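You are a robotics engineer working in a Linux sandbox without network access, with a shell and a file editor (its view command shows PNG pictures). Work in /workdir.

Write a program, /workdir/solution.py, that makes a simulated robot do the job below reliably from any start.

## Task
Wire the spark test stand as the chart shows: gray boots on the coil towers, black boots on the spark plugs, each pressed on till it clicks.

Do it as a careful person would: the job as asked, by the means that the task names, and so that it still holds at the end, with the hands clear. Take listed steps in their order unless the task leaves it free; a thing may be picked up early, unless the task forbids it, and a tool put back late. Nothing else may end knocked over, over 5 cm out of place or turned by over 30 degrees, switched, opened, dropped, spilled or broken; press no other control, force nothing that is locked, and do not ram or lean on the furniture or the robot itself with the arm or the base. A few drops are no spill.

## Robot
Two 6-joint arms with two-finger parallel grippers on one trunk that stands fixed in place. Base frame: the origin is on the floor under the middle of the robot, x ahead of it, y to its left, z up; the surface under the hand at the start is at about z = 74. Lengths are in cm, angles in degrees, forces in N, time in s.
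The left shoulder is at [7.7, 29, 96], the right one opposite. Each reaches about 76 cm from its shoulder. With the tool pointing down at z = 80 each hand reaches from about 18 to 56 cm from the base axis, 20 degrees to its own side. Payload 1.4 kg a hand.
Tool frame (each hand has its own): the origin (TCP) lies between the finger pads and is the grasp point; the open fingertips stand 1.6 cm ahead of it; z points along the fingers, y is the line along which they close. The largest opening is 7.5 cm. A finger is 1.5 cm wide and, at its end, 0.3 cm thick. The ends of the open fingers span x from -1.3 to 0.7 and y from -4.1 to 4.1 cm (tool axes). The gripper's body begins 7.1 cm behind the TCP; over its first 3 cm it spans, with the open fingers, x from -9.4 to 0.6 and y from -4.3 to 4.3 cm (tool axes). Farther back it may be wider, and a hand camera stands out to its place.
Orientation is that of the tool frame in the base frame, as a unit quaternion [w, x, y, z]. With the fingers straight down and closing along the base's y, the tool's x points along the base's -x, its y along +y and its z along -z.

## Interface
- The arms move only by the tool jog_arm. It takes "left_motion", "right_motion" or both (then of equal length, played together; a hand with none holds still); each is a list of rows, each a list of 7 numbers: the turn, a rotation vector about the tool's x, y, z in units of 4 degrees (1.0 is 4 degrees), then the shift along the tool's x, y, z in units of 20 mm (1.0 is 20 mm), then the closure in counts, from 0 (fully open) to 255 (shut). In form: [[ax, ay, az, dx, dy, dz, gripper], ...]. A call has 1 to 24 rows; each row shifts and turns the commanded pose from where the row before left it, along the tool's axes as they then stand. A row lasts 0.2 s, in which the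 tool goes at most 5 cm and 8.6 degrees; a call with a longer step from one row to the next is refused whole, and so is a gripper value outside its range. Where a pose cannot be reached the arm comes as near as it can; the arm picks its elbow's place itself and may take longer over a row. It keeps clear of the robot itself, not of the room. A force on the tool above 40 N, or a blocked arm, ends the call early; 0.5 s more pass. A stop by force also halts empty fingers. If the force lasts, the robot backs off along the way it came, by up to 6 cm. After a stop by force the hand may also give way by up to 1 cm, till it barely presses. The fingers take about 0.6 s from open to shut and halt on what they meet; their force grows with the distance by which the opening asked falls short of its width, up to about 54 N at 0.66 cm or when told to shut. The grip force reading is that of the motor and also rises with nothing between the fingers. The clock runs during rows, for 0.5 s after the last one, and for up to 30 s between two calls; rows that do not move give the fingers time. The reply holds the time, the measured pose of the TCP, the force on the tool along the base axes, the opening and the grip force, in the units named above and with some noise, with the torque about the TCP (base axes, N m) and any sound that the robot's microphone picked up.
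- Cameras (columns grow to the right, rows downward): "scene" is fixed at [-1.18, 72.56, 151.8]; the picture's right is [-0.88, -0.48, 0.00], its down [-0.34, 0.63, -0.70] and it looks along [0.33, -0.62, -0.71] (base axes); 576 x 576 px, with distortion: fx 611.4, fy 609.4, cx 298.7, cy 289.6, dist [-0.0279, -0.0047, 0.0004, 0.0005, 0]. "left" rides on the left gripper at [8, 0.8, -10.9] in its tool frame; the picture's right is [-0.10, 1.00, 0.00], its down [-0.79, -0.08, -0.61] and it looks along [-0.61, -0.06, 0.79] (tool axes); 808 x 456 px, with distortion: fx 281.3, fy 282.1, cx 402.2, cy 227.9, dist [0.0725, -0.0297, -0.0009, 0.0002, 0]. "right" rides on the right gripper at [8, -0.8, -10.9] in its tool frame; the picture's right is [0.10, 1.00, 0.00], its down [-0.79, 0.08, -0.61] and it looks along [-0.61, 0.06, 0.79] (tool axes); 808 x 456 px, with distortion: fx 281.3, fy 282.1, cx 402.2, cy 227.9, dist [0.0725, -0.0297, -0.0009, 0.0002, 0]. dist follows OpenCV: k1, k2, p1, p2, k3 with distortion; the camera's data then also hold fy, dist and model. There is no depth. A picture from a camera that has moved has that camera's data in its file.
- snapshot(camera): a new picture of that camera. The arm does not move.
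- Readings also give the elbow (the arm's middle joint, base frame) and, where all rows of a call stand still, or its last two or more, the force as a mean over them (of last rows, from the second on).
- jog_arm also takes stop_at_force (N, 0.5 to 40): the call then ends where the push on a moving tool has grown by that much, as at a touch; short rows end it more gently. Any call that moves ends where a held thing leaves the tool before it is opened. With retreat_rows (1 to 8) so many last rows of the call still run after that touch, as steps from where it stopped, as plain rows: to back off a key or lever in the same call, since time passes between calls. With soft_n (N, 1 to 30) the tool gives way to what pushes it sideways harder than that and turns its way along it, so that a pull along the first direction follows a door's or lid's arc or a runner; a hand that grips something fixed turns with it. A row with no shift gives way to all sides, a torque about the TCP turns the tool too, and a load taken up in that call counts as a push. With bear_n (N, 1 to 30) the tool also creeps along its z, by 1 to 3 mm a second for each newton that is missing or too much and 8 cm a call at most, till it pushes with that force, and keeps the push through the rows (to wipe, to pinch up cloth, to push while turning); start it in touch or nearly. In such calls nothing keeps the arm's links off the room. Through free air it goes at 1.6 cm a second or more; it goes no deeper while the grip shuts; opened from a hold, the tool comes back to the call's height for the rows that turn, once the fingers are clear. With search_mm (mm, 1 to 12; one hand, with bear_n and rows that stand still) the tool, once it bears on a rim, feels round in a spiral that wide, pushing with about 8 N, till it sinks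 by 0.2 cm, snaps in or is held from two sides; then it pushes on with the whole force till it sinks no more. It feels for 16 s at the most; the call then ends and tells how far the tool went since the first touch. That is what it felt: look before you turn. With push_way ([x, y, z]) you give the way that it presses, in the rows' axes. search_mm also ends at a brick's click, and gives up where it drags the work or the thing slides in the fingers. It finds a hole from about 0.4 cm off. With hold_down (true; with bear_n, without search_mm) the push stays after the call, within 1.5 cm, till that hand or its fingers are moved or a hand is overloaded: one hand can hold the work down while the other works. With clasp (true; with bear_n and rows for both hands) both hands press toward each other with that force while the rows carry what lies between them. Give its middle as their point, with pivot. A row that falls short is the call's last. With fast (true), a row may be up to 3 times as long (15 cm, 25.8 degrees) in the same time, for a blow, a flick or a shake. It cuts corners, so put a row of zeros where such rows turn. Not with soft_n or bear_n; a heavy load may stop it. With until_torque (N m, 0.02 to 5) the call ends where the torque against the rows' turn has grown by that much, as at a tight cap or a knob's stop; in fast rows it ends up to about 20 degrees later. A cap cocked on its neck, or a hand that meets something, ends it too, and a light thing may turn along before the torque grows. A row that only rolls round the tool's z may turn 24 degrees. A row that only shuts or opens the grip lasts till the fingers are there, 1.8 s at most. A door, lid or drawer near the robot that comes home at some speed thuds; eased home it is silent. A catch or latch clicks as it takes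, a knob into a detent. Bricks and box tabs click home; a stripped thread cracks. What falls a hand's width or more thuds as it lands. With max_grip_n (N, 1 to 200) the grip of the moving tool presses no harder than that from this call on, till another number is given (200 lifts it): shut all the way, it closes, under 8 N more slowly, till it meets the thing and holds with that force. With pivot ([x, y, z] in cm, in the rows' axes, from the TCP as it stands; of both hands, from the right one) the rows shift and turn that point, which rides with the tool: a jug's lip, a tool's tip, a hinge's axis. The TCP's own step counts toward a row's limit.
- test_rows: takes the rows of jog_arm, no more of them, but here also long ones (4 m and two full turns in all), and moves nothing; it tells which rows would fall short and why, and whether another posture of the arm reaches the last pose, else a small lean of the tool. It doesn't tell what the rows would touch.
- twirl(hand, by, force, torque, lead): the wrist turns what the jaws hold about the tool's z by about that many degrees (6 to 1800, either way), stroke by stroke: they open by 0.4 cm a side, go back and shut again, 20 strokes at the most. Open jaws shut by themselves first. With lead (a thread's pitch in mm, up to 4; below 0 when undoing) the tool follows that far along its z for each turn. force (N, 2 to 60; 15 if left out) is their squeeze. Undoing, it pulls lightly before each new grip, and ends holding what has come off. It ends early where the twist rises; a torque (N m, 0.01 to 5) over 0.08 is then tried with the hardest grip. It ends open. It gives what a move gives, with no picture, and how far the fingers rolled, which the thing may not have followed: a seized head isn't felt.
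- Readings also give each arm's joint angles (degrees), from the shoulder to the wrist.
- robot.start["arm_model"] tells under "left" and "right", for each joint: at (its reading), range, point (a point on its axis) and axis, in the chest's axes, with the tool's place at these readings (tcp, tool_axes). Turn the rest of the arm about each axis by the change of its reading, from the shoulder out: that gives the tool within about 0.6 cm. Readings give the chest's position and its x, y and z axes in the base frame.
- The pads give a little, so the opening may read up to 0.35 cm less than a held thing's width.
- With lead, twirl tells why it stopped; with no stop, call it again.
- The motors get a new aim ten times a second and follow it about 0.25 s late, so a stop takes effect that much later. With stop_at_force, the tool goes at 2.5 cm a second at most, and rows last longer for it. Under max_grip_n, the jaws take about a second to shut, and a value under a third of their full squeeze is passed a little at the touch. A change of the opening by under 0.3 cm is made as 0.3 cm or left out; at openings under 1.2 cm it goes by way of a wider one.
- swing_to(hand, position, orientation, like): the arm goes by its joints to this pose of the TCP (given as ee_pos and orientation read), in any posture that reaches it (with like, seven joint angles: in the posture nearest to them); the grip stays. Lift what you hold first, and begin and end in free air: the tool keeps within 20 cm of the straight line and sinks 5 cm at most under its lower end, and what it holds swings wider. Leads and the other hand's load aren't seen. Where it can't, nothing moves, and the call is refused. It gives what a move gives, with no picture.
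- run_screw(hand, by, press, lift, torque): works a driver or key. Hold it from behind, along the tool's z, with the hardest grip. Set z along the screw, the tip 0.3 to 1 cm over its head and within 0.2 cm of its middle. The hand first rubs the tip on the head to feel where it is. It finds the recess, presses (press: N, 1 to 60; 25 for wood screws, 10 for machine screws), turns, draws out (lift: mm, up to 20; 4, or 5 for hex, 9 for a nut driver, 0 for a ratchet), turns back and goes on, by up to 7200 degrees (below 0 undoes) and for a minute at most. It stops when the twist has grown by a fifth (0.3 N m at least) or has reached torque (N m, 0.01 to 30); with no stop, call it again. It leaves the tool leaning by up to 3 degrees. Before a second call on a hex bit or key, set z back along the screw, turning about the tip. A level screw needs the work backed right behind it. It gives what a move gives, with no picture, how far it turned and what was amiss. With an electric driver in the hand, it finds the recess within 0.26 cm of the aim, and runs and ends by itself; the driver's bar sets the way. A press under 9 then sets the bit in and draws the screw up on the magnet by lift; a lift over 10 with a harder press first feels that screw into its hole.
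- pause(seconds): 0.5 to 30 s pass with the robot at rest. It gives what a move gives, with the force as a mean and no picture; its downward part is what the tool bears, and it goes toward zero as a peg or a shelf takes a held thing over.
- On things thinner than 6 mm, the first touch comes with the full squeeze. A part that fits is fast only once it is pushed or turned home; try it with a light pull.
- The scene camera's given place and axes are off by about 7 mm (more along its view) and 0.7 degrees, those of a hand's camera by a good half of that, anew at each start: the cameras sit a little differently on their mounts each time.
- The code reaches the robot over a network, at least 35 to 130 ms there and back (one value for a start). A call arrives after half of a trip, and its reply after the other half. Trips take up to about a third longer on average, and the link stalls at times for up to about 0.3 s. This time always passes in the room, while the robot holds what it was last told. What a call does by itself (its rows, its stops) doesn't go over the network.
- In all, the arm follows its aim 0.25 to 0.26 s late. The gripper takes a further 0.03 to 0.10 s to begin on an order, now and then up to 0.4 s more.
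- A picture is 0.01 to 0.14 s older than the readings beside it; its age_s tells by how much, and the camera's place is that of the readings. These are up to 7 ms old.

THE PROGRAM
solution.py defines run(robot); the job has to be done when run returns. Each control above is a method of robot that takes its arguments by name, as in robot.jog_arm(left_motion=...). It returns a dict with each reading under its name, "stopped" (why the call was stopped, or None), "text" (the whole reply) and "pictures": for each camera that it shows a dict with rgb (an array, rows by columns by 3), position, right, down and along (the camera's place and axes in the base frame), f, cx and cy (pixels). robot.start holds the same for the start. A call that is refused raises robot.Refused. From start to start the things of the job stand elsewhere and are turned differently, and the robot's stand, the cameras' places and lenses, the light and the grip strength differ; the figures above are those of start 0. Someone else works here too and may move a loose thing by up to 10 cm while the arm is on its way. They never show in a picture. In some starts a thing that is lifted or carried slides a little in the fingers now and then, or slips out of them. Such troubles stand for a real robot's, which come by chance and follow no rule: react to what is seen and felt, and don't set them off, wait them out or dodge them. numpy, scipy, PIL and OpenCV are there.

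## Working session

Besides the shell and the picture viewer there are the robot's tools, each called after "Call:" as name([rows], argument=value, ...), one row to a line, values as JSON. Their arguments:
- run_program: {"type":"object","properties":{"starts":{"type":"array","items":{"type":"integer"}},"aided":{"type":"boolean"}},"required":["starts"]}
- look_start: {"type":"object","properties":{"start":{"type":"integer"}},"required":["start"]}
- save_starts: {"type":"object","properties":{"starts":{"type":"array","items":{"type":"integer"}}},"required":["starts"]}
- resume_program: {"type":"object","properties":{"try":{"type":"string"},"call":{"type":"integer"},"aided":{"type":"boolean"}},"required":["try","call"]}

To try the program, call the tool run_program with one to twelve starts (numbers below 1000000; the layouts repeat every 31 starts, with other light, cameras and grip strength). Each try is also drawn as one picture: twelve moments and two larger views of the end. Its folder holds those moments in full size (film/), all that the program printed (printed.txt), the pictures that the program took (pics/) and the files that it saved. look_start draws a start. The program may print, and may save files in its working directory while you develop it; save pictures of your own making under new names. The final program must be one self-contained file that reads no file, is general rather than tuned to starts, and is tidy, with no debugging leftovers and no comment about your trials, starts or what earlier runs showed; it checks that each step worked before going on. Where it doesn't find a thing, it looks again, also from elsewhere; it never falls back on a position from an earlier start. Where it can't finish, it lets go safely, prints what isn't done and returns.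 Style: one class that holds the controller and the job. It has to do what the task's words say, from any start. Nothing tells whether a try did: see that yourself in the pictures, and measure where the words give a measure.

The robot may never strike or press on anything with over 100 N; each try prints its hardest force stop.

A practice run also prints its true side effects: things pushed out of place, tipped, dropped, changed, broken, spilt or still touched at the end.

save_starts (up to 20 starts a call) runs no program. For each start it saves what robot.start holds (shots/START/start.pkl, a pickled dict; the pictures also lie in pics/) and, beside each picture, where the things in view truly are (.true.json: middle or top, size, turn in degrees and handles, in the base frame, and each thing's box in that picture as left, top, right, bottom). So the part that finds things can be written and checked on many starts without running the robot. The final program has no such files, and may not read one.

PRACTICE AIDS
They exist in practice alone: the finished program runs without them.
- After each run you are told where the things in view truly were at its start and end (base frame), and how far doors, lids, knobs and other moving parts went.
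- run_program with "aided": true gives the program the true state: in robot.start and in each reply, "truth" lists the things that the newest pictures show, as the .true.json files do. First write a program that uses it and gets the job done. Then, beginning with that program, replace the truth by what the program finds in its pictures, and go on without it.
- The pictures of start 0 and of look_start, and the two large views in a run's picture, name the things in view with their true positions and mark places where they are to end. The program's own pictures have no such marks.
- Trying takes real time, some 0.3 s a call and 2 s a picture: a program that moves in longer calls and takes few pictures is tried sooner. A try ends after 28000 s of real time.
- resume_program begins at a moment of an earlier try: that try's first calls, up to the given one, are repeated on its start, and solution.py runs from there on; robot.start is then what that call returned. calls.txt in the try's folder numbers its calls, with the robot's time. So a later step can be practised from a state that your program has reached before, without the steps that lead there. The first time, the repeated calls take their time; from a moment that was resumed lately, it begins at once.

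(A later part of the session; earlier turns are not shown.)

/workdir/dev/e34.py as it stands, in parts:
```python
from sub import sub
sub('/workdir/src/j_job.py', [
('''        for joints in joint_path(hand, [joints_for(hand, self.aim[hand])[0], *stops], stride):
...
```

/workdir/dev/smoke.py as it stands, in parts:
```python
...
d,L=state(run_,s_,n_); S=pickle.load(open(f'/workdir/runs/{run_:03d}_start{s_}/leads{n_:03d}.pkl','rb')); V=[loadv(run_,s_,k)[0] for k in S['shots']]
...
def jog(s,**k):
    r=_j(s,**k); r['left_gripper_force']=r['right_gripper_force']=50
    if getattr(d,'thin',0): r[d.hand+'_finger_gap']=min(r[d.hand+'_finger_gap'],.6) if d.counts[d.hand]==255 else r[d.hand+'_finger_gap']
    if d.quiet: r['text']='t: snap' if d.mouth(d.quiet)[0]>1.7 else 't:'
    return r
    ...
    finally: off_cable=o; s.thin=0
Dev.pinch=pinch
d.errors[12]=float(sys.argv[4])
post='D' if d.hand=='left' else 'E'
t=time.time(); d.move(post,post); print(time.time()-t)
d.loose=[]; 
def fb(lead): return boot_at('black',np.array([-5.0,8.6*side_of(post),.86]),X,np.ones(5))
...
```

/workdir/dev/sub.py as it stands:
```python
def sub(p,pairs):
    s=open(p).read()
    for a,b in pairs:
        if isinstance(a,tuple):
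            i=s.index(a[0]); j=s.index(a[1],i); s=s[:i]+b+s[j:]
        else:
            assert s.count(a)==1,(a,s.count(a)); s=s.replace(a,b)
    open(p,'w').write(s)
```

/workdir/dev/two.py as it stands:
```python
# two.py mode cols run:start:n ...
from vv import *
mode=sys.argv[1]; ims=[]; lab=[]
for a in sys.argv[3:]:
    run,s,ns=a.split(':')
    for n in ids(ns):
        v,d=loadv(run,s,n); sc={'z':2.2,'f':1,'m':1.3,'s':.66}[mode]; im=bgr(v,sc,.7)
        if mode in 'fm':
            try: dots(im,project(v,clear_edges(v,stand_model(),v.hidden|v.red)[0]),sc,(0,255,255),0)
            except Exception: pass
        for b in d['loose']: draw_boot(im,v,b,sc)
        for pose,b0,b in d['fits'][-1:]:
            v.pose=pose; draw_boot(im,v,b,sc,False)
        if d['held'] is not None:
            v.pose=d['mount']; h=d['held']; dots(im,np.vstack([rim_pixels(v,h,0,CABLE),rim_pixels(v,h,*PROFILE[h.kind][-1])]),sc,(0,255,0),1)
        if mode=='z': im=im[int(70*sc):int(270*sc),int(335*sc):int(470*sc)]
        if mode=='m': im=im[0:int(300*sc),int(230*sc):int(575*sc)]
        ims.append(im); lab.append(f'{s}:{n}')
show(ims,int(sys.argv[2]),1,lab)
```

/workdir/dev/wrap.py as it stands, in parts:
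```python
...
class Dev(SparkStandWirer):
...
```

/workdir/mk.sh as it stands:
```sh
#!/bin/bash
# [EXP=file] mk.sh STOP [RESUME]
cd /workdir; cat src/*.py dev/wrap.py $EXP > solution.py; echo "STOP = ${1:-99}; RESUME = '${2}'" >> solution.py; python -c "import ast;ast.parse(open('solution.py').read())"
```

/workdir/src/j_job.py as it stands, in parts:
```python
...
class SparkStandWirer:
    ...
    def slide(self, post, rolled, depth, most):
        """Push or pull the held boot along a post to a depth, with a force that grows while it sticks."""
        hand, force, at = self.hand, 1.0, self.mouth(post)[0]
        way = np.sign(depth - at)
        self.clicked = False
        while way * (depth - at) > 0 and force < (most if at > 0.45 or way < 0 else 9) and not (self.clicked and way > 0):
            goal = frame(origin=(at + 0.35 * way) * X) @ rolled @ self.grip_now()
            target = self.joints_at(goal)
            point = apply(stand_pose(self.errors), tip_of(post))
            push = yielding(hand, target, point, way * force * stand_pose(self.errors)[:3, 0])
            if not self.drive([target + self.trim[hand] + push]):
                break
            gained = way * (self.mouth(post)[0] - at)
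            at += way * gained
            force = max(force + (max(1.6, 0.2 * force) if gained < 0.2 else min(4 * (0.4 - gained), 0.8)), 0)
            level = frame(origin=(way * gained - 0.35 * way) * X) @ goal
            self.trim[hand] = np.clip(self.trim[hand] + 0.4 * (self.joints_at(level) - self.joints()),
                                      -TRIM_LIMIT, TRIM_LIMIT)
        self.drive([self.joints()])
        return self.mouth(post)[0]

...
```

```bash
cd /workdir; sed -n '770,835p' runs/033_start459/log.txt | cut -c1-220; echo; sed -n '470,490p' runs/033_start456/log.txt | cut -c1-220
```

```text
    held moved 0.11 grip [1.93 0.01 0.92] y-0 l0 p10 mouth [-1.34  6.23  4.21] 
    reach c615 [-3.57  6.12  4.67] y-0 l-7 p10 [-0.07  0.04 -0.05] F [-2.3, 1.5, 0.4]
    reach c617 [-2.87  6.12  4.67] y-0 l-7 p10 [-0.08  0.06 -0.14] [-0.02  0.   -0.03] F [-0.1, -1.0, 1.9]
    look 127 c618 l share 0.93 at [-2.93  6.07  4.59] y-0 l-7 p10 corr [-0.04 -0.05 -0.05] [ 0.01 -0.08 -0.18] gap 1.93 cpu 1.6
    held moved 0.01 grip [1.94 0.01 0.92] y-0 l0 p10 mouth [-0.66  5.95  3.68] 
    slide C 3.2
      c619 mouth [-0.22  0.07 -0.  ] ax [0.2  0.36] F [-2.5, 0.6, -0.9] lag [ 0.25 -0.13  0.14] gap 1.93
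      c620 mouth [0.24 0.04 0.04] ax [0.43 0.56] F [-1.4, 1.4, -0.2] lag [ 0.19 -0.12  0.12] gap 1.93
      c621 mouth [ 0.48  0.08 -0.1 ] ax [-0.04 -0.44] F [-3.6, 2.8, 1.1] lag [ 0.33 -0.17  0.2 ] gap 1.93
      c622 mouth [ 0.58  0.08 -0.06] ax [-0.08 -0.68] F [-1.1, -0.3, -0.6] lag [ 0.65 -0.22  0.2 ] gap 1.93
      c623 mouth [ 0.69  0.11 -0.05] ax [-0.28 -0.2 ] F [-2.1, 0.1, 0.4] lag [ 1.06 -0.33  0.26] gap 1.93
      c624 mouth [ 0.81  0.12 -0.02] ax [-0.17 -0.56] F [-1.9, -1.1, -0.5] lag [ 1.49 -0.43  0.28] gap 1.93
      c625 mouth [ 0.86  0.14 -0.05] ax [-0.13 -0.21] F [-7.6, 2.7, -0.5] lag [ 1.98 -0.52  0.38] gap 1.93
      c626 mouth [ 0.99  0.15 -0.04] ax [-0.12 -0.1 ] F [-5.1, -1.7, -1.0] lag [ 2.35 -0.63  0.45] gap 1.93
      c627 mouth [1.37 0.14 0.02] ax [0.04 0.82] F [-7.4, 2.2, -1.5] lag [ 2.54 -0.71  0.52] gap 1.93
      c628 mouth [ 1.43  0.22 -0.04] ax [0.62 0.22] F [-16.9, -0.1, 1.5] lag [ 2.89 -0.8   0.55] gap 1.93
      c629 mouth [1.51 0.24 0.01] ax [0.84 0.21] F [-18.7, -0.9, -1.4] lag [ 3.39 -0.92  0.61] gap 1.93
      c630 mouth [ 1.58  0.27 -0.01] ax [0.84 0.21] F [-23.1, -4.4, 0.3] lag [ 3.99 -1.06  0.75] gap 1.93
      c631 mouth [1.64 0.28 0.03] ax [ 0.96 -0.02] F [-25.7, -2.7, 0.5] lag [ 4.74 -1.19  0.87] gap 1.93
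      c632 mouth [1.71 0.31 0.03] ax [0.84 0.21] F [-22.9, -8.9, 2.7] lag [ 5.6  -1.35  1.1 ] gap 1.93
      c633 mouth [1.81 0.35 0.03] ax [0.86 0.32] F [-32.2, -3.3, 3.0] lag [ 6.61 -1.53  1.39] gap 1.93
      !! call 634 stopped in row 2 (left hand): the force on the tool passed its limit at 40 N (the readings are from after the stop); the commanded pose is now the measured one ['stopped in row 2 (left hand): the force 
      c634 mouth [1.21 0.23 0.03] ax [ 0.68 -1.04] F [-6.2, -3.9, -0.5] lag [0. 0. 0.] gap 1.93
      c635 mouth [1.23 0.25 0.01] ax [ 0.7  -0.93] F [-7.2, -5.7, 1.0] lag [-0.02 -0.01  0.02] gap 1.93
    slide C -0.5
      c636 mouth [ 1.11  0.12 -0.02] ax [0.09 0.35] F [1.3, -2.6, 2.2] lag [-0.5  -0.09  0.02] gap 1.93
      c637 mouth [ 1.    0.02 -0.02] ax [-0.05  0.01] F [0.6, 0.1, 1.4] lag [-0.94  0.    0.01] gap 1.93
      c638 mouth [ 0.91 -0.03 -0.04] ax [0.04 0.11] F [3.2, -2.3, 1.9] lag [-1.4   0.09  0.04] gap 1.93
      c639 mouth [ 0.78 -0.08 -0.05] ax [ 0.13 -0.01] F [3.0, 1.6, -0.3] lag [-1.79  0.19  0.07] gap 1.93
      c640 mouth [ 0.53 -0.05 -0.01] ax [ 0.14 -0.34] F [5.6, -1.1, 1.7] lag [-2.1   0.25  0.05] gap 1.93
      c641 mouth [-1.09  0.28 -0.23] ax [-0.32 -3.42] F [-0.8, 1.9, -0.1] lag [-0.94 -0.05  0.16] gap 1.93
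      c642 mouth [-0.32  0.45 -0.26] ax [ 0.1  -2.06] F [0.4, -1.6, -0.8] lag [-0.75 -0.15  0.08] gap 1.93
    reach c644 [-3.56  6.12  4.87] y-0 l-7 p10 [ 0.63  0.02 -0.01] [0.26 0.03 0.06] F [-4.1, 3.2, 0.4]
    reach c647 [-2.86  6.12  4.87] y-0 l-7 p10 [0.21 0.05 0.07] [ 0.11 -0.04 -0.01] [-0.03 -0.01 -0.03] F [-1.2, 2.0, 0.9]
    look 128 c648 l share 0.93 at [-2.91  6.1   4.87] y-0 l-7 p10 corr [-0.02 -0.    0.03] [-0.02 -0.07 -0.01] gap 1.93 cpu 2.8
    held moved 0.04 grip [1.89 0.01 0.91] y-0 l0 p11 mouth [-0.62  5.98  3.93] 
    slide C 3.2
      c649 mouth [-0.13  0.02  0.15] ax [0.   0.06] F [-0.1, 0.6, -0.9] lag [-0.66 -0.19  0.14] gap 1.93
      c650 mouth [ 0.25 -0.03  0.23] ax [0.01 0.06] F [-2.4, 1.0, -0.7] lag [-0.65 -0.14  0.07] gap 1.93
      c651 mouth [0.4  0.03 0.17] ax [-0.01 -0.53] F [-3.4, 1.2, -1.0] lag [-0.4  -0.19  0.1 ] gap 1.93
      c652 mouth [0.56 0.11 0.11] ax [-0.1  -0.41] F [-3.2, 1.7, -1.0] lag [ 0.02 -0.34  0.19] gap 1.93
      c653 mouth [0.65 0.12 0.12] ax [-0.1  -0.52] F [-4.7, 2.8, -5.6] lag [ 0.52 -0.44  0.24] gap 1.93
      c654 mouth [0.82 0.14 0.09] ax [-0.07 -0.06] F [0.3, -4.2, -4.6] lag [ 0.87 -0.55  0.36] gap 1.93
      c655 mouth [0.91 0.14 0.11] ax [-0.07 -0.18] F [-7.2, -0.1, -5.6] lag [ 1.39 -0.65  0.43] gap 1.93
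      c656 mouth [0.99 0.17 0.13] ax [-0.21 -0.29] F [-4.3, -3.9, -6.6] lag [ 1.83 -0.78  0.51] gap 1.93
      c657 mouth [1.39 0.14 0.15] ax [-0.12  0.87] F [-4.8, -2.0, -6.7] lag [ 2.   -0.86  0.63] gap 1.93
      c658 mouth [1.49 0.15 0.12] ax [ 0.18 -0.08] F [-11.1, 1.8, -8.6] lag [ 2.29 -0.91  0.66] gap 1.93
      c659 mouth [1.6  0.19 0.15] ax [0.07 0.04] F [-10.3, -1.4, -8.8] lag [ 2.86 -1.06  0.77] gap 1.93
      c660 mouth [1.72 0.19 0.16] ax [0.31 0.03] F [-10.0, -4.8, -6.9] lag [ 3.53 -1.17  0.92] gap 1.93
      c661 mouth [1.81 0.22 0.14] ax [0.32 0.03] F [-16.1, -2.7, -6.6] lag [ 4.38 -1.31  1.15] gap 1.93
      c662 mouth [1.93 0.27 0.19] ax [0.44 0.14] F [-20.4, -5.5, -6.9] lag [ 5.33 -1.49  1.4 ] gap 1.93
      c663 mouth [2.06 0.31 0.19] ax [0.44 0.25] F [-20.8, -6.1, -4.4] lag [ 6.49 -1.67  1.78] gap 1.93
      c664 mouth [2.21 0.33 0.24] ax [0.47 0.37] F [-30.2, -1.6, -6.9] lag [ 7.83 -1.82  2.25] gap 1.93
      !! call 665 stopped in row 3 (left hand): the force on the tool passed its limit at 40 N (the readings are from after the stop); the commanded pose is now the measured one ['stopped in row 3 (left hand): the force 
      c665 mouth [1.53 0.24 0.12] ax [-0.05 -1.2 ] F [-4.4, -7.4, -2.3] lag [0. 0. 0.] gap 1.93
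      c666 mouth [1.55 0.26 0.12] ax [-0.04 -1.09] F [-5.5, -7.6, -1.5] lag [-0.02 -0.02  0.01] gap 1.93
    slide C -0.5
      c667 mouth [1.44 0.11 0.13] ax [0.12 0.03] F [2.5, -2.6, -2.1] lag [-0.51 -0.09  0.06] gap 1.93
      c668 mouth [1.29 0.01 0.13] ax [0.1  0.03] F [1.8, -2.7, -3.2] lag [-0.91  0.01  0.07] gap 1.93
      c669 mouth [ 1.16 -0.08  0.13] ax [0.08 0.14] F [4.3, -3.8, -4.5] lag [-1.36  0.14  0.09] gap 1.93
      c670 mouth [ 1.1  -0.03  0.14] ax [0.33 0.02] F [-0.9, 0.4, -7.1] lag [-1.87  0.18  0.11] gap 1.93
      c671 mouth [ 0.76 -0.02  0.15] ax [ 0.33 -0.44] F [4.3, -0.1, -6.5] lag [-2.03  0.25  0.11] gap 1.93
      c672 mouth [-0.55  0.27  0.13] ax [-0.33 -2.92] F [4.2, -2.9, -2.7] lag [-1.16 -0.05  0.05] gap 1.93
      c673 mouth [0.24 0.37 0.16] ax [ 0.31 -1.24] F [0.1, -0.5, -1.6] lag [-0.76 -0.07  0.03] gap 1.93
    reach c675 [-3.61  6.12  4.46] y-0 l-7 p11 [ 0.76 -0.02  0.06] [ 0.32 -0.04  0.13] F [-2.2, 2.5, 0.1]
    reach c677 [-2.91  6.12  4.46] y-0 l-7 p11 [-0.    0.09 -0.09] [ 0.06 -0.04  0.05] F [-3.5, 1.5, 0.3]

      c386 mouth [ 0.23 -0.08 -0.02] ax [ 0.2  -0.84] F [3.7, 1.5, 3.3] lag [ 0.72  0.32 -0.12] gap 1.91
      c387 mouth [ 0.26 -0.1  -0.01] ax [ 0.31 -0.37] F [-2.3, -0.6, 1.2] lag [ 1.17  0.41 -0.1 ] gap 1.91
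      c388 mouth [ 0.34 -0.14  0.  ] ax [ 0.3  -0.14] F [-1.8, 1.2, 4.3] lag [ 1.56  0.52 -0.08] gap 1.91
      c389 mouth [ 0.41 -0.15 -0.02] ax [ 0.19 -0.25] F [-6.9, -0.6, 4.6] lag [ 2.02  0.62 -0.02] gap 1.91
      c390 mouth [ 0.65 -0.16  0.03] ax [0.3  0.54] F [-8.8, -1.9, 2.9] lag [ 2.3   0.72 -0.  ] gap 1.91
      c391 mouth [ 0.71 -0.14  0.05] ax [0.3  0.09] F [-8.4, -2.7, 2.0] lag [ 2.66  0.77 -0.02] gap 1.91
      c392 mouth [ 0.78 -0.15  0.04] ax [ 0.3  -0.05] F [-10.0, -0.1, 4.5] lag [3.15 0.87 0.02] gap 1.91
      c393 mouth [ 1.14 -0.13  0.07] ax [0.41 0.63] F [-7.2, -1.4, 5.9] lag [3.44 0.94 0.07] gap 1.91
      c394 mouth [ 1.17 -0.15  0.06] ax [ 0.42 -0.21] F [-13.7, -1.7, 5.7] lag [3.81 1.01 0.03] gap 1.91
      c395 mouth [ 1.26 -0.16  0.06] ax [ 0.3  -0.43] F [-12.7, -1.5, 8.6] lag [4.45 1.13 0.12] gap 1.91
      c396 mouth [ 1.36 -0.14  0.05] ax [ 0.42 -0.33] F [-10.5, 1.6, 8.2] lag [5.29 1.23 0.28] gap 1.91
      c397 mouth [ 1.44 -0.15  0.06] ax [ 0.87 -0.  ] F [-10.2, 1.4, 7.1] lag [6.31 1.36 0.51] gap 1.91
      c398 mouth [ 1.57 -0.15  0.05] ax [0.64 0.24] F [-20.5, -3.8, 9.6] lag [7.48 1.47 0.84] gap 1.91
      c399 mouth [ 1.69 -0.16  0.08] ax [0.64 0.47] F [-25.2, -3.6, 10.5] lag [8.92 1.57 1.27] gap 1.91
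      !! call 400 stopped in row 3 (right hand): the force on the tool passed its limit at 40 N (the readings are from after the stop); the commanded pose is now the measured one ['stopped in row 3 (right hand): the forc
      c400 mouth [ 0.68 -0.15  0.09] ax [ 0.2 -2.5] F [-1.8, 0.3, 1.8] lag [0. 0. 0.] gap 1.91
      c401 mouth [ 0.72 -0.16  0.06] ax [ 0.2  -2.39] F [-0.6, -0.1, 3.0] lag [-0.03  0.01  0.03] gap 1.91
    slide G -0.5
      c402 mouth [ 0.67 -0.08  0.04] ax [0.41 0.65] F [1.3, 1.8, 6.7] lag [-0.58  0.08 -0.01] gap 1.91
      c403 mouth [ 0.63 -0.04  0.03] ax [0.18 0.78] F [1.2, 0.7, 6.4] lag [-1.01  0.04  0.02] gap 1.91
      c404 mouth [ 0.61 -0.08  0.01] ax [-0.27  0.21] F [-2.0, -0.5, 8.3] lag [-1.48  0.05  0.06] gap 1.91
```

```bash
cd /workdir; sed -n '745,769p;835,865p' runs/033_start459/log.txt | cut -c1-200; echo; sed -n '491,522p' runs/033_start456/log.txt | cut -c1-200
```

```text
    travel c598 t883 l [-4.95 39.48 15.21] y-90 l0 p-0 err [-0.04  0.01 -0.11] q [ -11.  -12.  135.   56.   90. -105.]
    look 122 c599 l share -1.00 at [-4.99 39.49 15.1 ] y-90 l-0 p-0 corr [0. 0. 0.] [0. 0. 0.] gap 2.85 cpu 1.3
    loose g[ 4.09 24.1   0.5 ] yaw-49 up-0 m1.04; b[10.7  31.97  0.23] yaw-23 up-1 m1.04; b[24.97 26.97  0.01] yaw-110 up-0 m1.04; g[20.98 28.91  0.3 ] yaw-111 up2 m1.04; g[14.11 13.07  0.37] yaw-95 u
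    plan g[ 4.09 24.1   0.5 ] yaw-49 up-0 m1.04 -> left cost 0.00 grip [1.98 0.   0.93] y-0 l0 p13 cpu 0.1
    plan g[20.98 28.91  0.3 ] yaw-111 up2 m1.04 -> left cost 0.35 grip [1.98 0.   0.93] y-0 l0 p13 cpu 0.1
    plan g[14.11 13.07  0.37] yaw-95 up1 m1.01 -> left cost 14.19 grip [1.98 0.22 0.9 ] y0 l-14 p13 cpu 0.2
    # LEAD look 122 g[ 4.09 24.1   0.5 ] yaw-49 up-0 m1.04 wing 1 ends 2 others 2
    plan g[ 4.09 24.1   0.5 ] yaw-49 up-0 m1.04 -> left cost 0.00 grip [1.98 0.   0.93] y-0 l0 p13 cpu 0.3
    plan g[ 4.09 24.1   0.5 ] yaw-49 up-0 m1.04 -> left cost 0.00 grip [1.98 0.   0.93] y-0 l0 p13 cpu 0.2
    travel c601 t892 l [ 4.02 24.18  6.43] y-49 l0 p13 err [-0.07  0.1  -0.02] q [ 14.  17. 127.  25.  83. -38.]
    look 123 c602 l share 0.87 at [ 4.01 24.14  6.61] y-49 l-0 p13 corr [ 0.06 -0.14  0.19] [-0.01 -0.02 -0.16] gap 3.15 cpu 1.7
    plan g[ 4.07 23.99  1.05] yaw-50 up-0 m0.98 -> left cost 0.03 grip [1.98 0.11 0.92] y-0 l-7 p13 cpu 0.2
    reach c604 [ 4.3  24.31  4.16] y-50 l-7 p13 [-0.17  0.01 -0.06] [ 0.05  0.   -0.04] F [-3.1, -0.8, 0.6]
    look 124 c605 l share 0.96 at [ 4.35 24.26  4.1 ] y-50 l-7 p13 corr [ 0.01 -0.05 -0.01] [ 0.09 -0.03 -0.01] gap 3.15 cpu 1.7
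    reach c606 [ 4.09 24.11  1.96] y-50 l-7 p12 [-0.    0.06  0.01] F [-0.4, -0.1, 1.1]
    look 125 c607 l share 0.92 at [ 4.1  24.26  1.94] y-50 l-7 p12 corr [ 0.02  0.09 -0.04] [ 0.05 -0.08  0.3 ] gap 3.15 cpu 1.5
    boot g[ 4.04 23.94  1.06] yaw-51 up-1 m1.04 
    squeeze gap 1.25 55.0
    follow c609 [ 4.36 24.42  5.64] y-50 l-7 p12 F [-0.8, -0.5, -2.0] gap 1.25
    follow c610 [-6.13 26.11 24.75] y-74 l-1 p13 F [1.0, -0.2, 0.6] gap 1.25
    travel c610 t903 l [-6.06 26.2  24.9 ] y-74 l0 p13 err [-0.07 -0.1  -0.15] q [ 16. -18. 117.  75.  78. -62.]
    follow c612 [-5.35 14.06  4.88] y-0 l0 p13 F [-1.6, 1.1, 0.5] gap 1.25
    follow c613 [-3.7   6.18  5.08] y-0 l-7 p13 F [-0.9, 2.2, 1.6] gap 1.77
    travel c613 t913 l [-3.61  6.11  4.66] y-0 l-7 p13 err [-0.08  0.07  0.42] q [ 47.  21. 126.  19.  95.  43.]
    look 126 c614 l share 0.94 at [-3.65  6.33  5.02] y-0 l-7 p13 corr [ 0.05  0.16 -0.06] [ 0.22  0.01 -0.01] gap 1.77 cpu 2.1
    reach c677 [-2.91  6.12  4.46] y-0 l-7 p11 [-0.    0.09 -0.09] [ 0.06 -0.04  0.05] F [-3.5, 1.5, 0.3]
    look 129 c678 l share 0.94 at [-2.89  6.06  4.5 ] y-0 l-7 p11 corr [-0.04 -0.02 -0.01] [ 0.03  0.02 -0.03] gap 1.93 cpu 1.6
    held moved 0.08 grip [1.84 0.02 0.89] y-0 l0 p13 mouth [-0.56  5.92  3.52] 
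    slide C 3.2
      c679 mouth [-0.04 -0.04 -0.28] ax [-0.13  0.08] F [2.6, -1.4, -2.0] lag [-0.78 -0.12  0.14] gap 1.93
      c680 mouth [ 0.18  0.03 -0.2 ] ax [-0.16 -0.38] F [-1.7, 0.5, 0.6] lag [-0.61 -0.18  0.07] gap 1.93
      c681 mouth [ 0.27  0.08 -0.19] ax [-0.06 -0.62] F [-1.4, 0.7, 2.5] lag [-0.3  -0.27  0.06] gap 1.93
      c682 mouth [ 0.33  0.1  -0.19] ax [-0.19 -0.61] F [-5.0, 2.0, 2.4] lag [ 0.15 -0.37  0.08] gap 1.93
      c683 mouth [ 0.45  0.1  -0.17] ax [-0.01 -0.27] F [-5.2, 2.9, 2.9] lag [ 0.52 -0.45  0.11] gap 1.93
      c684 mouth [ 0.56  0.14 -0.14] ax [-0.15 -0.16] F [-7.3, 2.6, 5.3] lag [ 0.96 -0.58  0.13] gap 1.93
      c685 mouth [ 0.65  0.14 -0.11] ax [-0.33 -0.03] F [-5.5, -2.3, 6.9] lag [ 1.4  -0.69  0.14] gap 1.93
      c686 mouth [ 0.72  0.13 -0.1 ] ax [-0.33 -0.03] F [-9.9, 2.6, 9.0] lag [ 1.85 -0.77  0.17] gap 1.93
      c687 mouth [ 1.41  0.13 -0.02] ax [0.32 1.57] F [-8.7, 2.7, 5.8] lag [ 1.74 -0.85  0.21] gap 1.93
      c688 mouth [ 1.5   0.12 -0.1 ] ax [-0.16 -0.28] F [-12.4, 4.1, 9.3] lag [ 2.03 -0.89  0.1 ] gap 1.93
      c689 mouth [ 1.57  0.17 -0.11] ax [ 0.06 -0.64] F [-13.0, 3.6, 11.0] lag [ 2.56 -1.03  0.16] gap 1.93
      c690 mouth [ 1.66  0.15 -0.16] ax [-0.02 -0.4 ] F [-13.6, 4.3, 12.6] lag [ 3.18 -1.13  0.33] gap 1.93
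      c691 mouth [ 1.75  0.19 -0.14] ax [-0.09 -0.05] F [-17.2, 4.2, 13.7] lag [ 3.93 -1.29  0.5 ] gap 1.93
      c692 mouth [ 1.83  0.2  -0.12] ax [0.01 0.06] F [-17.7, 2.5, 13.8] lag [ 4.84 -1.43  0.73] gap 1.93
      c693 mouth [ 1.96  0.22 -0.15] ax [-0.1   0.19] F [-18.8, 1.9, 15.4] lag [ 5.86 -1.57  1.09] gap 1.93
      !! call 694 None ['heard: snap']
      c694 mouth [ 2.32  0.27 -0.13] ax [-0.06  0.76] F [-21.7, 0.5, 17.1] lag [ 6.91 -1.75  1.56] gap 1.93
      c695 mouth [ 1.94  0.19 -0.13] ax [-0.48 -0.16] F [-10.2, -4.2, 3.8] lag [ 0.37  0.06 -0.03] gap 1.93
    reach c698 [-0.45  6.49  9.7 ] y-1 l-8 p13 [-0.02 -0.95 -0.38] [-0.05 -0.3  -0.  ] F [1.8, -1.5, -0.9]
    look 130 c699 l share 0.86 at [-0.59  6.12  9.74] y-1 l-9 p13 corr [-0.09 -0.07  0.03] [-0.    0.15 -0.03] gap 3.23 cpu 1.9
    seen C g[-0.53  6.01  3.76] yaw0 up-0 m1.04 mouth [ 1.57  0.01 -0.  ]
== op 14 C->3 c699 t998 real 1865
      !! swing 701
    travel c701 t1001 l [-2.91 12.05 11.46] y-0 l0 p-0 err [-0.12 -0.08  0.02] q [ 36.  18. 113.  49.  90.  32.]
    look 131 c702 l share 0.78 at [-2.94 12.08 11.51] y0 l-0 p-0 corr [0.09 0.11 0.04] [0.15 0.01 0.31] gap 3.23 cpu 1.7
    travel c703 t1007 l [-4.28 14.58 11.46] y-60 l0 p-0 err [-0.09 -0.07  0.03] q [ 42.  14. 118.  48.  90. -22.]
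    look 132 c704 l share 0.78 at [-4.39 14.47 11.56] y-60 l-0 p-0 corr [-0.03 -0.04  0.08] [0.12 0.17 0.14] gap 3.23 cpu 1.5

      c405 mouth [ 0.5   0.02 -0.01] ax [-0.16  0.11] F [1.7, 1.0, 7.5] lag [-1.83 -0.04  0.11] gap 1.91
      c406 mouth [ 0.35  0.02 -0.  ] ax [-0.5   0.01] F [1.0, -3.7, 8.0] lag [-2.22 -0.09  0.15] gap 1.91
      c407 mouth [0.3  0.01 0.02] ax [-0.61  0.24] F [4.8, -1.2, 7.4] lag [-2.76 -0.12  0.18] gap 1.91
      c408 mouth [ 0.22 -0.01 -0.05] ax [-0.73  0.02] F [4.8, -0.9, 8.9] lag [-3.21 -0.15  0.32] gap 1.91
      c409 mouth [-2.35 -0.26 -0.19] ax [-0.43 -5.7 ] F [-4.5, -2.4, 0.9] lag [-1.39  0.07  0.41] gap 1.91
      c410 mouth [-1.27 -0.26 -0.43] ax [-0.35 -2.97] F [-0.8, 0.1, -1.0] lag [-1.04 -0.01  0.32] gap 1.91
    reach c412 [ -3.67 -10.01   4.81] y-0 l0 p5 [ 1.03  0.09 -0.31] [ 0.27  0.07 -0.04] F [-1.6, -0.3, 0.4]
    reach c415 [ -2.97 -10.01   4.81] y-0 l0 p5 [ 0.22  0.01 -0.02] [0.1  0.02 0.12] [-0.01  0.02 -0.01] F [2.4, 3.0, -1.4]
    look 96 c416 r share 0.89 at [-3.06 -9.87  4.81] y0 l0 p5 corr [-0.08  0.11  0.01] [-0.02  0.08  0.29] gap 1.91 cpu 1.6
    held moved 0.07 grip [ 1.85 -0.01  0.86] y-0 l0 p3 mouth [-0.69 -9.85  4.02] 
    slide G 3.2
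      c417 mouth [-0.04  0.    0.21] ax [0.06 1.01] F [-2.7, -0.7, 0.5] lag [-1.14  0.11  0.25] gap 1.91
      c418 mouth [0.11 0.01 0.24] ax [ 0.08 -0.51] F [-2.4, -1.4, -1.5] lag [-0.92  0.1   0.22] gap 1.91
      c419 mouth [0.19 0.   0.25] ax [ 0.08 -0.75] F [-3.2, -0.8, -0.4] lag [-0.43  0.13  0.14] gap 1.91
      c420 mouth [0.34 0.06 0.18] ax [ 0.19 -0.16] F [-2.3, -1.5, -0.8] lag [-0.04  0.1   0.17] gap 1.91
      c421 mouth [ 0.5  -0.02  0.19] ax [ 0.3  -0.07] F [-1.9, 1.9, -2.8] lag [0.4  0.19 0.16] gap 1.91
      c422 mouth [ 0.58 -0.05  0.19] ax [ 0.42 -0.31] F [-6.3, 1.8, -1.9] lag [0.91 0.27 0.14] gap 1.91
      c423 mouth [ 0.64 -0.03  0.2 ] ax [ 0.53 -0.08] F [-4.3, 0.6, -2.9] lag [1.39 0.3  0.15] gap 1.91
      c424 mouth [ 0.72 -0.02  0.21] ax [ 0.53 -0.08] F [-4.0, 1.4, -5.6] lag [1.82 0.34 0.15] gap 1.91
      c425 mouth [ 1.09 -0.    0.22] ax [0.53 0.84] F [-6.5, 0.3, -2.4] lag [2.08 0.36 0.19] gap 1.91
      c426 mouth [ 1.17 -0.05  0.2 ] ax [0.53 0.  ] F [-12.2, 0.8, -2.1] lag [2.41 0.41 0.19] gap 1.91
      c427 mouth [ 1.28 -0.03  0.22] ax [ 0.3  -0.24] F [-7.5, 1.4, -2.4] lag [3.02 0.44 0.2 ] gap 1.91
      c428 mouth [ 1.37 -0.05  0.24] ax [ 0.64 -0.26] F [-12.3, -0.6, -3.2] lag [3.83 0.52 0.25] gap 1.91
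      c429 mouth [ 1.5  -0.04  0.27] ax [ 0.76 -0.14] F [-10.4, 2.1, -4.5] lag [4.73 0.59 0.34] gap 1.91
      c430 mouth [ 1.65 -0.06  0.27] ax [ 0.87 -0.04] F [-11.1, 4.9, -2.7] lag [5.84 0.69 0.52] gap 1.91
      !! call 431 None ['heard: snap']
      c431 mouth [ 2.11 -0.03  0.32] ax [0.87 0.76] F [-9.4, 7.0, -3.2] lag [6.89 0.73 0.77] gap 1.91
      c432 mouth [ 1.59 -0.03  0.23] ax [ 0.87 -0.26] F [-4.0, 1.5, -1.0] lag [ 0.51 -0.01  0.06] gap 1.91
    reach c435 [ -0.73 -10.16   9.87] y1 l-1 p4 [-0.29  0.42 -0.11] [-0.04  0.09  0.05] F [-2.9, -1.0, 0.2]
    look 97 c436 r share 0.84 at [ -0.82 -10.05   9.92] y-0 l-0 p4 corr [-0.05  0.02 -0.  ] [-0.02 -0.09 -0.02] gap 3.2 cpu 2.0
    seen G g[ -0.45 -10.02   3.77] yaw1 up-0 m1.04 mouth [1.65 0.01 0.  ]
== op 9 G->6 c436 t728 real 1644
```

```bash
cd /workdir; sed -n '272,300p' runs/033_start436/log.txt | cut -c1-220; echo; sed -n '492,520p' runs/033_start461/log.txt | cut -c1-220; grep -h -A7 "# PINCH look" runs/03[1-3]*/log.txt | grep "squeeze gap" | awk '{print $3}' | sort -n | tr '\n' ' '
```

```text
    plan g[ -2.53 -35.78   1.02] yaw69 up2 m0.93 -> right cost 1.15 grip [2.37 0.   0.8 ] y-0 l0 p27 cpu 0.3
    plan g[ -6.78 -35.73   0.95] yaw73 up-2 m1.01 -> right cost 0.68 grip [2.14 0.   0.85] y-0 l0 p22 cpu 0.3
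    # LEAD look 52 g[  0.17 -32.24   1.1 ] yaw79 up1 m0.95 wing -1 ends 2 others 4
    # PINCHPLAN cost 0.14 [  1.49 -42.5    5.98] y84 l0 p-0
    plan g[  0.17 -32.24   1.1 ] yaw79 up1 m0.95 -> right cost 0.12 grip [2.39 0.   0.66] y-0 l0 p9 cpu 0.1
    # PINCH look 53
    travel c221 t370 r [  1.49 -42.5    9.98] y84 l0 p-0 err [-0.04  0.01  0.11] q [ -7.  27. 103.  49.  89. -88.]
    look 53 c222 r share 0.00 at [  1.45 -42.49  10.09] y84 l-0 p-0 corr [0. 0. 0.] [0. 0. 0.] gap 2.09 cpu 1.5
    reach c223 [  2.49 -42.6    6.78] y84 l0 p-0 [-0.01 -0.01  0.1 ] F [-3.4, 0.7, 0.1]
    squeeze gap 0.0 38.8
    # NOTE c226 look 53 the fingers missed the cable
    reach c228 [  2.74 -42.59   8.25] y84 l-0 p-0 [ 0.12  0.09 -0.01] F [0.2, -0.4, -2.4]
    reach c229 [  2.86 -42.5   11.23] y84 l-0 p-0 [0.07 0.05 0.04] F [0.1, -0.5, -1.7]
== op 5 F->F c229 t378 real 764
    travel c230 t380 r [ -4.84 -25.94  15.74] y90 l0 p-0 err [0.12 0.02 0.15] q [ 22.  14. 107.  58.  88. -65.]
    look 54 c231 r share 0.68 at [ -4.76 -25.7   15.86] y90 l0 p0 corr [-0.04  0.23 -0.03] [ 0.28 -0.11  0.01] gap 3.2 cpu 1.8
    travel c232 t382 r [ 11.11 -25.94  14.99] y90 l-15 p-0 err [ 0.15 -0.02  0.11] q [ 16.  34.  82.  49.  93. -71.]
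    look 55 c233 r share 0.76 at [ 11.13 -25.79  15.18] y90 l-15 p0 corr [-0.13  0.17  0.08] [ 0.22 -0.15  0.1 ] gap 3.2 cpu 2.7
    travel c234 t385 r [ 13.43 -40.13  15.74] y105 l0 p-0 err [ 0.09 -0.2   0.07] q [  -3.   48.   54.   76.   89. -104.]
    look 56 c235 r share -1.00 at [ 13.52 -40.32  15.81] y104 l-0 p-0 corr [0. 0. 0.] [0. 0. 0.] gap 3.2 cpu 1.4
    travel c236 t392 r [ -4.84 -39.94  15.74] y90 l0 p-0 err [ 0.12 -0.06 -0.02] q [ -4.   9. 114.  56.  89. -90.]
    look 57 c237 r share -1.00 at [ -4.72 -40.    15.72] y90 l0 p-0 corr [0. 0. 0.] [0. 0. 0.] gap 3.2 cpu 1.4
    loose b[  0.51 -36.78   0.59] yaw76 up-1 m1.04; g[ -6.84 -35.76   0.76] yaw73 up-2 m1.04; b[  3.09 -31.93   0.5 ] yaw88 up-0 m1.02; g[  0.21 -32.16   0.82] yaw79 up-1 m1.00; g[ -2.57 -35.76   0.91] yaw70 up1 m0.85; b
    plan g[  0.21 -32.16   0.82] yaw79 up-1 m1.00 -> right cost 0.22 grip [1.92 0.   0.9 ] y-0 l0 p17 cpu 0.7
    plan g[ -6.84 -35.76   0.76] yaw73 up-2 m1.04 -> right cost 0.68 grip [1.68 0.   0.93] y-0 l0 p13 cpu 0.8
    plan g[ -2.57 -35.76   0.91] yaw70 up1 m0.85 -> right cost 1.32 grip [1.92 0.   0.9 ] y-0 l0 p17 cpu 0.7
    # LEAD look 57 g[  0.21 -32.16   0.82] yaw79 up-1 m1.00 wing -1 ends 2 others 2
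    plan g[  0.21 -32.16   0.82] yaw79 up-1 m1.00 -> right cost 0.22 grip [1.92 0.   0.9 ] y-0 l0 p17 cpu 0.6
    plan g[  0.21 -32.16   0.82] yaw79 up-1 m1.00 -> right cost 0.22 grip [1.92 0.   0.9 ] y-0 l0 p17 cpu 0.6

    plan g[ 17.66 -33.64   0.55] yaw83 up5 m0.95 -> right cost 0.43 grip [1.92 0.   0.9 ] y-0 l0 p17 cpu 0.1
    plan g[ 17.66 -33.64   0.55] yaw83 up5 m0.95 -> right cost 0.43 grip [1.92 0.   0.9 ] y-0 l0 p17 cpu 0.1
    # LEAD look 92 g[ 17.66 -33.64   0.55] yaw83 up5 m0.95 wing -1 ends 2 others 1
    # PINCHPLAN cost 0.67 [ 17.22 -49.62   1.77] y-59 l0 p12
    plan g[ 17.66 -33.64   0.55] yaw83 up5 m0.95 -> right cost 0.41 grip [2.35 0.   0.96] y-0 l0 p9 cpu 0.0
    # PINCH look 93
    travel c408 t661 r [ 17.22 -49.62   5.77] y-59 l0 p12 err [-0.05 -0.12 -0.29] q [-25.  62.  50.  56.  95.  29.]
    look 93 c409 r share 0.00 at [ 17.17 -49.74   5.48] y-59 l0 p12 corr [0. 0. 0.] [0. 0. 0.] gap 2.1 cpu 1.5
    reach c411 [ 17.39 -49.52   2.57] y-59 l0 p12 [-0.09  0.09 -0.19] [ 0.04 -0.07 -0.17] F [-11.1, 4.6, 1.0]
    squeeze gap 0.0 46.6
    # NOTE c414 look 93 the fingers missed the cable
    reach c416 [ 17.11 -49.15   3.91] y-59 l-0 p12 [-0.07 -0.03 -0.19] F [0.7, 0.0, -1.4]
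    reach c417 [ 17.05 -49.18   6.72] y-59 l-0 p12 [ 0.02  0.01 -0.05] F [-10.9, 4.3, 0.8]
== op 9 H->H c417 t670 real 1244
    travel c419 t677 r [ -4.69 -25.    15.04] y90 l0 p-0 err [ 0.16  0.01 -0.09] q [ 19.   2. 123.  53.  88. -76.]
    look 94 c420 r share 0.68 at [ -4.45 -24.86  14.84] y90 l-0 p-0 corr [ 0.07  0.13 -0.11] [ 0.03 -0.3  -0.13] gap 3.2 cpu 1.3
    travel c421 t681 r [ 15.31 -25.    15.04] y90 l0 p-0 err [ 0.18 -0.12 -0.15] q [ 10.  45.  63.  71.  88. -84.]
    look 95 c422 r share 0.97 at [ 15.39 -24.87  14.85] y90 l-0 p-0 corr [-0.1   0.25 -0.03] [ 0.2  -0.16  0.03] gap 3.2 cpu 1.5
    travel c423 t683 r [ 13.31 -39.    15.04] y90 l0 p-0 err [-0.02 -0.21 -0.28] q [  -8.   38.   74.   66.   88. -102.]
    look 96 c424 r share -1.00 at [ 13.29 -39.21  14.75] y90 l0 p-0 corr [0. 0. 0.] [0. 0. 0.] gap 3.2 cpu 1.1
    travel c425 t687 r [ -4.69 -39.    15.04] y90 l0 p-0 err [ 0.09  0.17 -0.23] q [ -13.    0.  126.   53.   88. -107.]
    look 97 c426 r share -1.00 at [ -4.59 -38.83  14.81] y90 l0 p0 corr [0. 0. 0.] [0. 0. 0.] gap 3.2 cpu 1.4
    loose b[ 20.11 -33.84   0.39] yaw56 up-3 m0.98; g[ 17.48 -33.75   0.69] yaw83 up4 m0.93
    plan g[ 17.48 -33.75   0.69] yaw83 up4 m0.93 -> right cost 0.27 grip [2.14 0.   0.85] y-0 l0 p22 cpu 0.1
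    # LEAD look 97 g[ 17.48 -33.75   0.69] yaw83 up4 m0.93 wing -1 ends 1 others 1
    # PINCHPLAN cost 0.66 [ 16.25 -46.84   1.66] y-95 l0 p-0
    plan g[ 17.48 -33.75   0.69] yaw83 up4 m0.93 -> right cost 0.25 grip [2.49 0.   0.7 ] y-0 l0 p1 cpu 0.0
    # PINCH look 98
    travel c429 t698 r [ 16.25 -46.84   5.66] y-95 l0 p-0 err [-0.23  0.11 -0.  ] q [-27.  62.  52.  64.  88.  63.]
0.0 0.0 0.0 0.0 0.43 0.43 0.47 0.49 0.53 0.53 0.53 0.53 0.54 0.54 0.54 0.54 0.54 0.54 0.54 0.55 0.55 0.55 0.55 0.55 0.55 0.55 0.55 0.55 0.55 0.56 0.56 0.57 0.57 0.57 0.57 0.57 0.57 0.57 0.57 0.58 0.58 0.58 0.58 0.58 0.58 0.58 0.58 0.59 0.59 0.6 0.61 0.62 0.63 0.67 0.67 0.77 0.84 0.86 1.27 
```

```bash
cd /workdir/dev; python two.py z 2 33:436:53 33:461:93
```

```text
(no output)
```

View /workdir/dev/z.png

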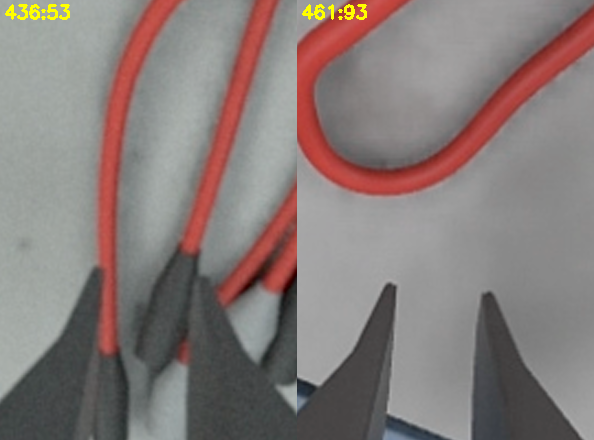

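```bash
cd /workdir; cat > dev/e35.py <<'EOF'
from sub import sub
sub('/workdir/src/j_job.py', [
('force + (max(1.6, 0.2 * force) if', 'force + (np.clip(0.2 * force, 1.6, 3.5) if'),
])
sub('/workdir/dev/smoke.py', [
('''    if d.quiet: r['text']''', '''    elif d.counts[d.hand]==255 and getattr(d,'kind','')=='gray': r[d.hand+'_finger_gap']=1.25
    if d.quiet: r['text']'''),
('''Dev.pinch=pinch
''', '''Dev.pinch=pinch
_g=Dev.grip
def grip(s,b,*a): s.kind=b.kind; return _g(s,b,*a)
Dev.grip=grip
'''),
])
EOF
cd dev; python e35.py; cd ..; ./mk.sh 99; python dev/smoke.py 23 12 8 31 | tail -20; cp -r src old/src_v34
```

```text
== op 0 D->D c0 t0 real 1798235400
    # LEAD look 0 g[-5.36 13.91  1.07] yaw-113 up2 m1.04 wing 1 ends 2 others 3
3.860412836074829
== op 1 D->3 c0 t0 real 1798235404
    # DRAW b[-2.42  8.6   0.86] yaw0 up0 m0.00 (-4, 0, 0) left 0.0 [-7.2   8.6   1.72] y-0 l0 p-4
    # PINCH look 1
    # DRAW b[-2.42  8.6   0.86] yaw0 up0 m0.00 (-4, 0, 0) left 0.0 [-7.2   8.6   1.72] y-0 l0 p-4
    # PINCH look 1
== op 2 D->6 c0 t0 real 1798235410
{('D', 'gray'): 'D', ('D', 'black'): '6'} {'D': 1.75, '6': 2.200000000000001}
    # LAY (1,)
    # PINCHPLAN cost 0.77 [27.58 24.21  1.77] y44 l0 p12
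    # PINCH look 1
    # PINCHPLAN cost 0.77 [27.58 24.21  1.77] y44 l0 p12
    # PINCH look 1
    # LAY (1, 1.3)
    # NOTE c0 look 0 None
== op 3 inspect look 1
    # INSPECT 
[('A', 'A'), ('A', '3'), ('B', 'B'), ('B', '2'), ('C', 'C'), ('C', '1'), ('D', 'D'), ('D', '6'), ('E', 'E'), ('E', '4'), ('F', 'F'), ('F', '7'), ('G', 'G'), ('G', '8'), ('H', 'H'), ('H', '5')]
```

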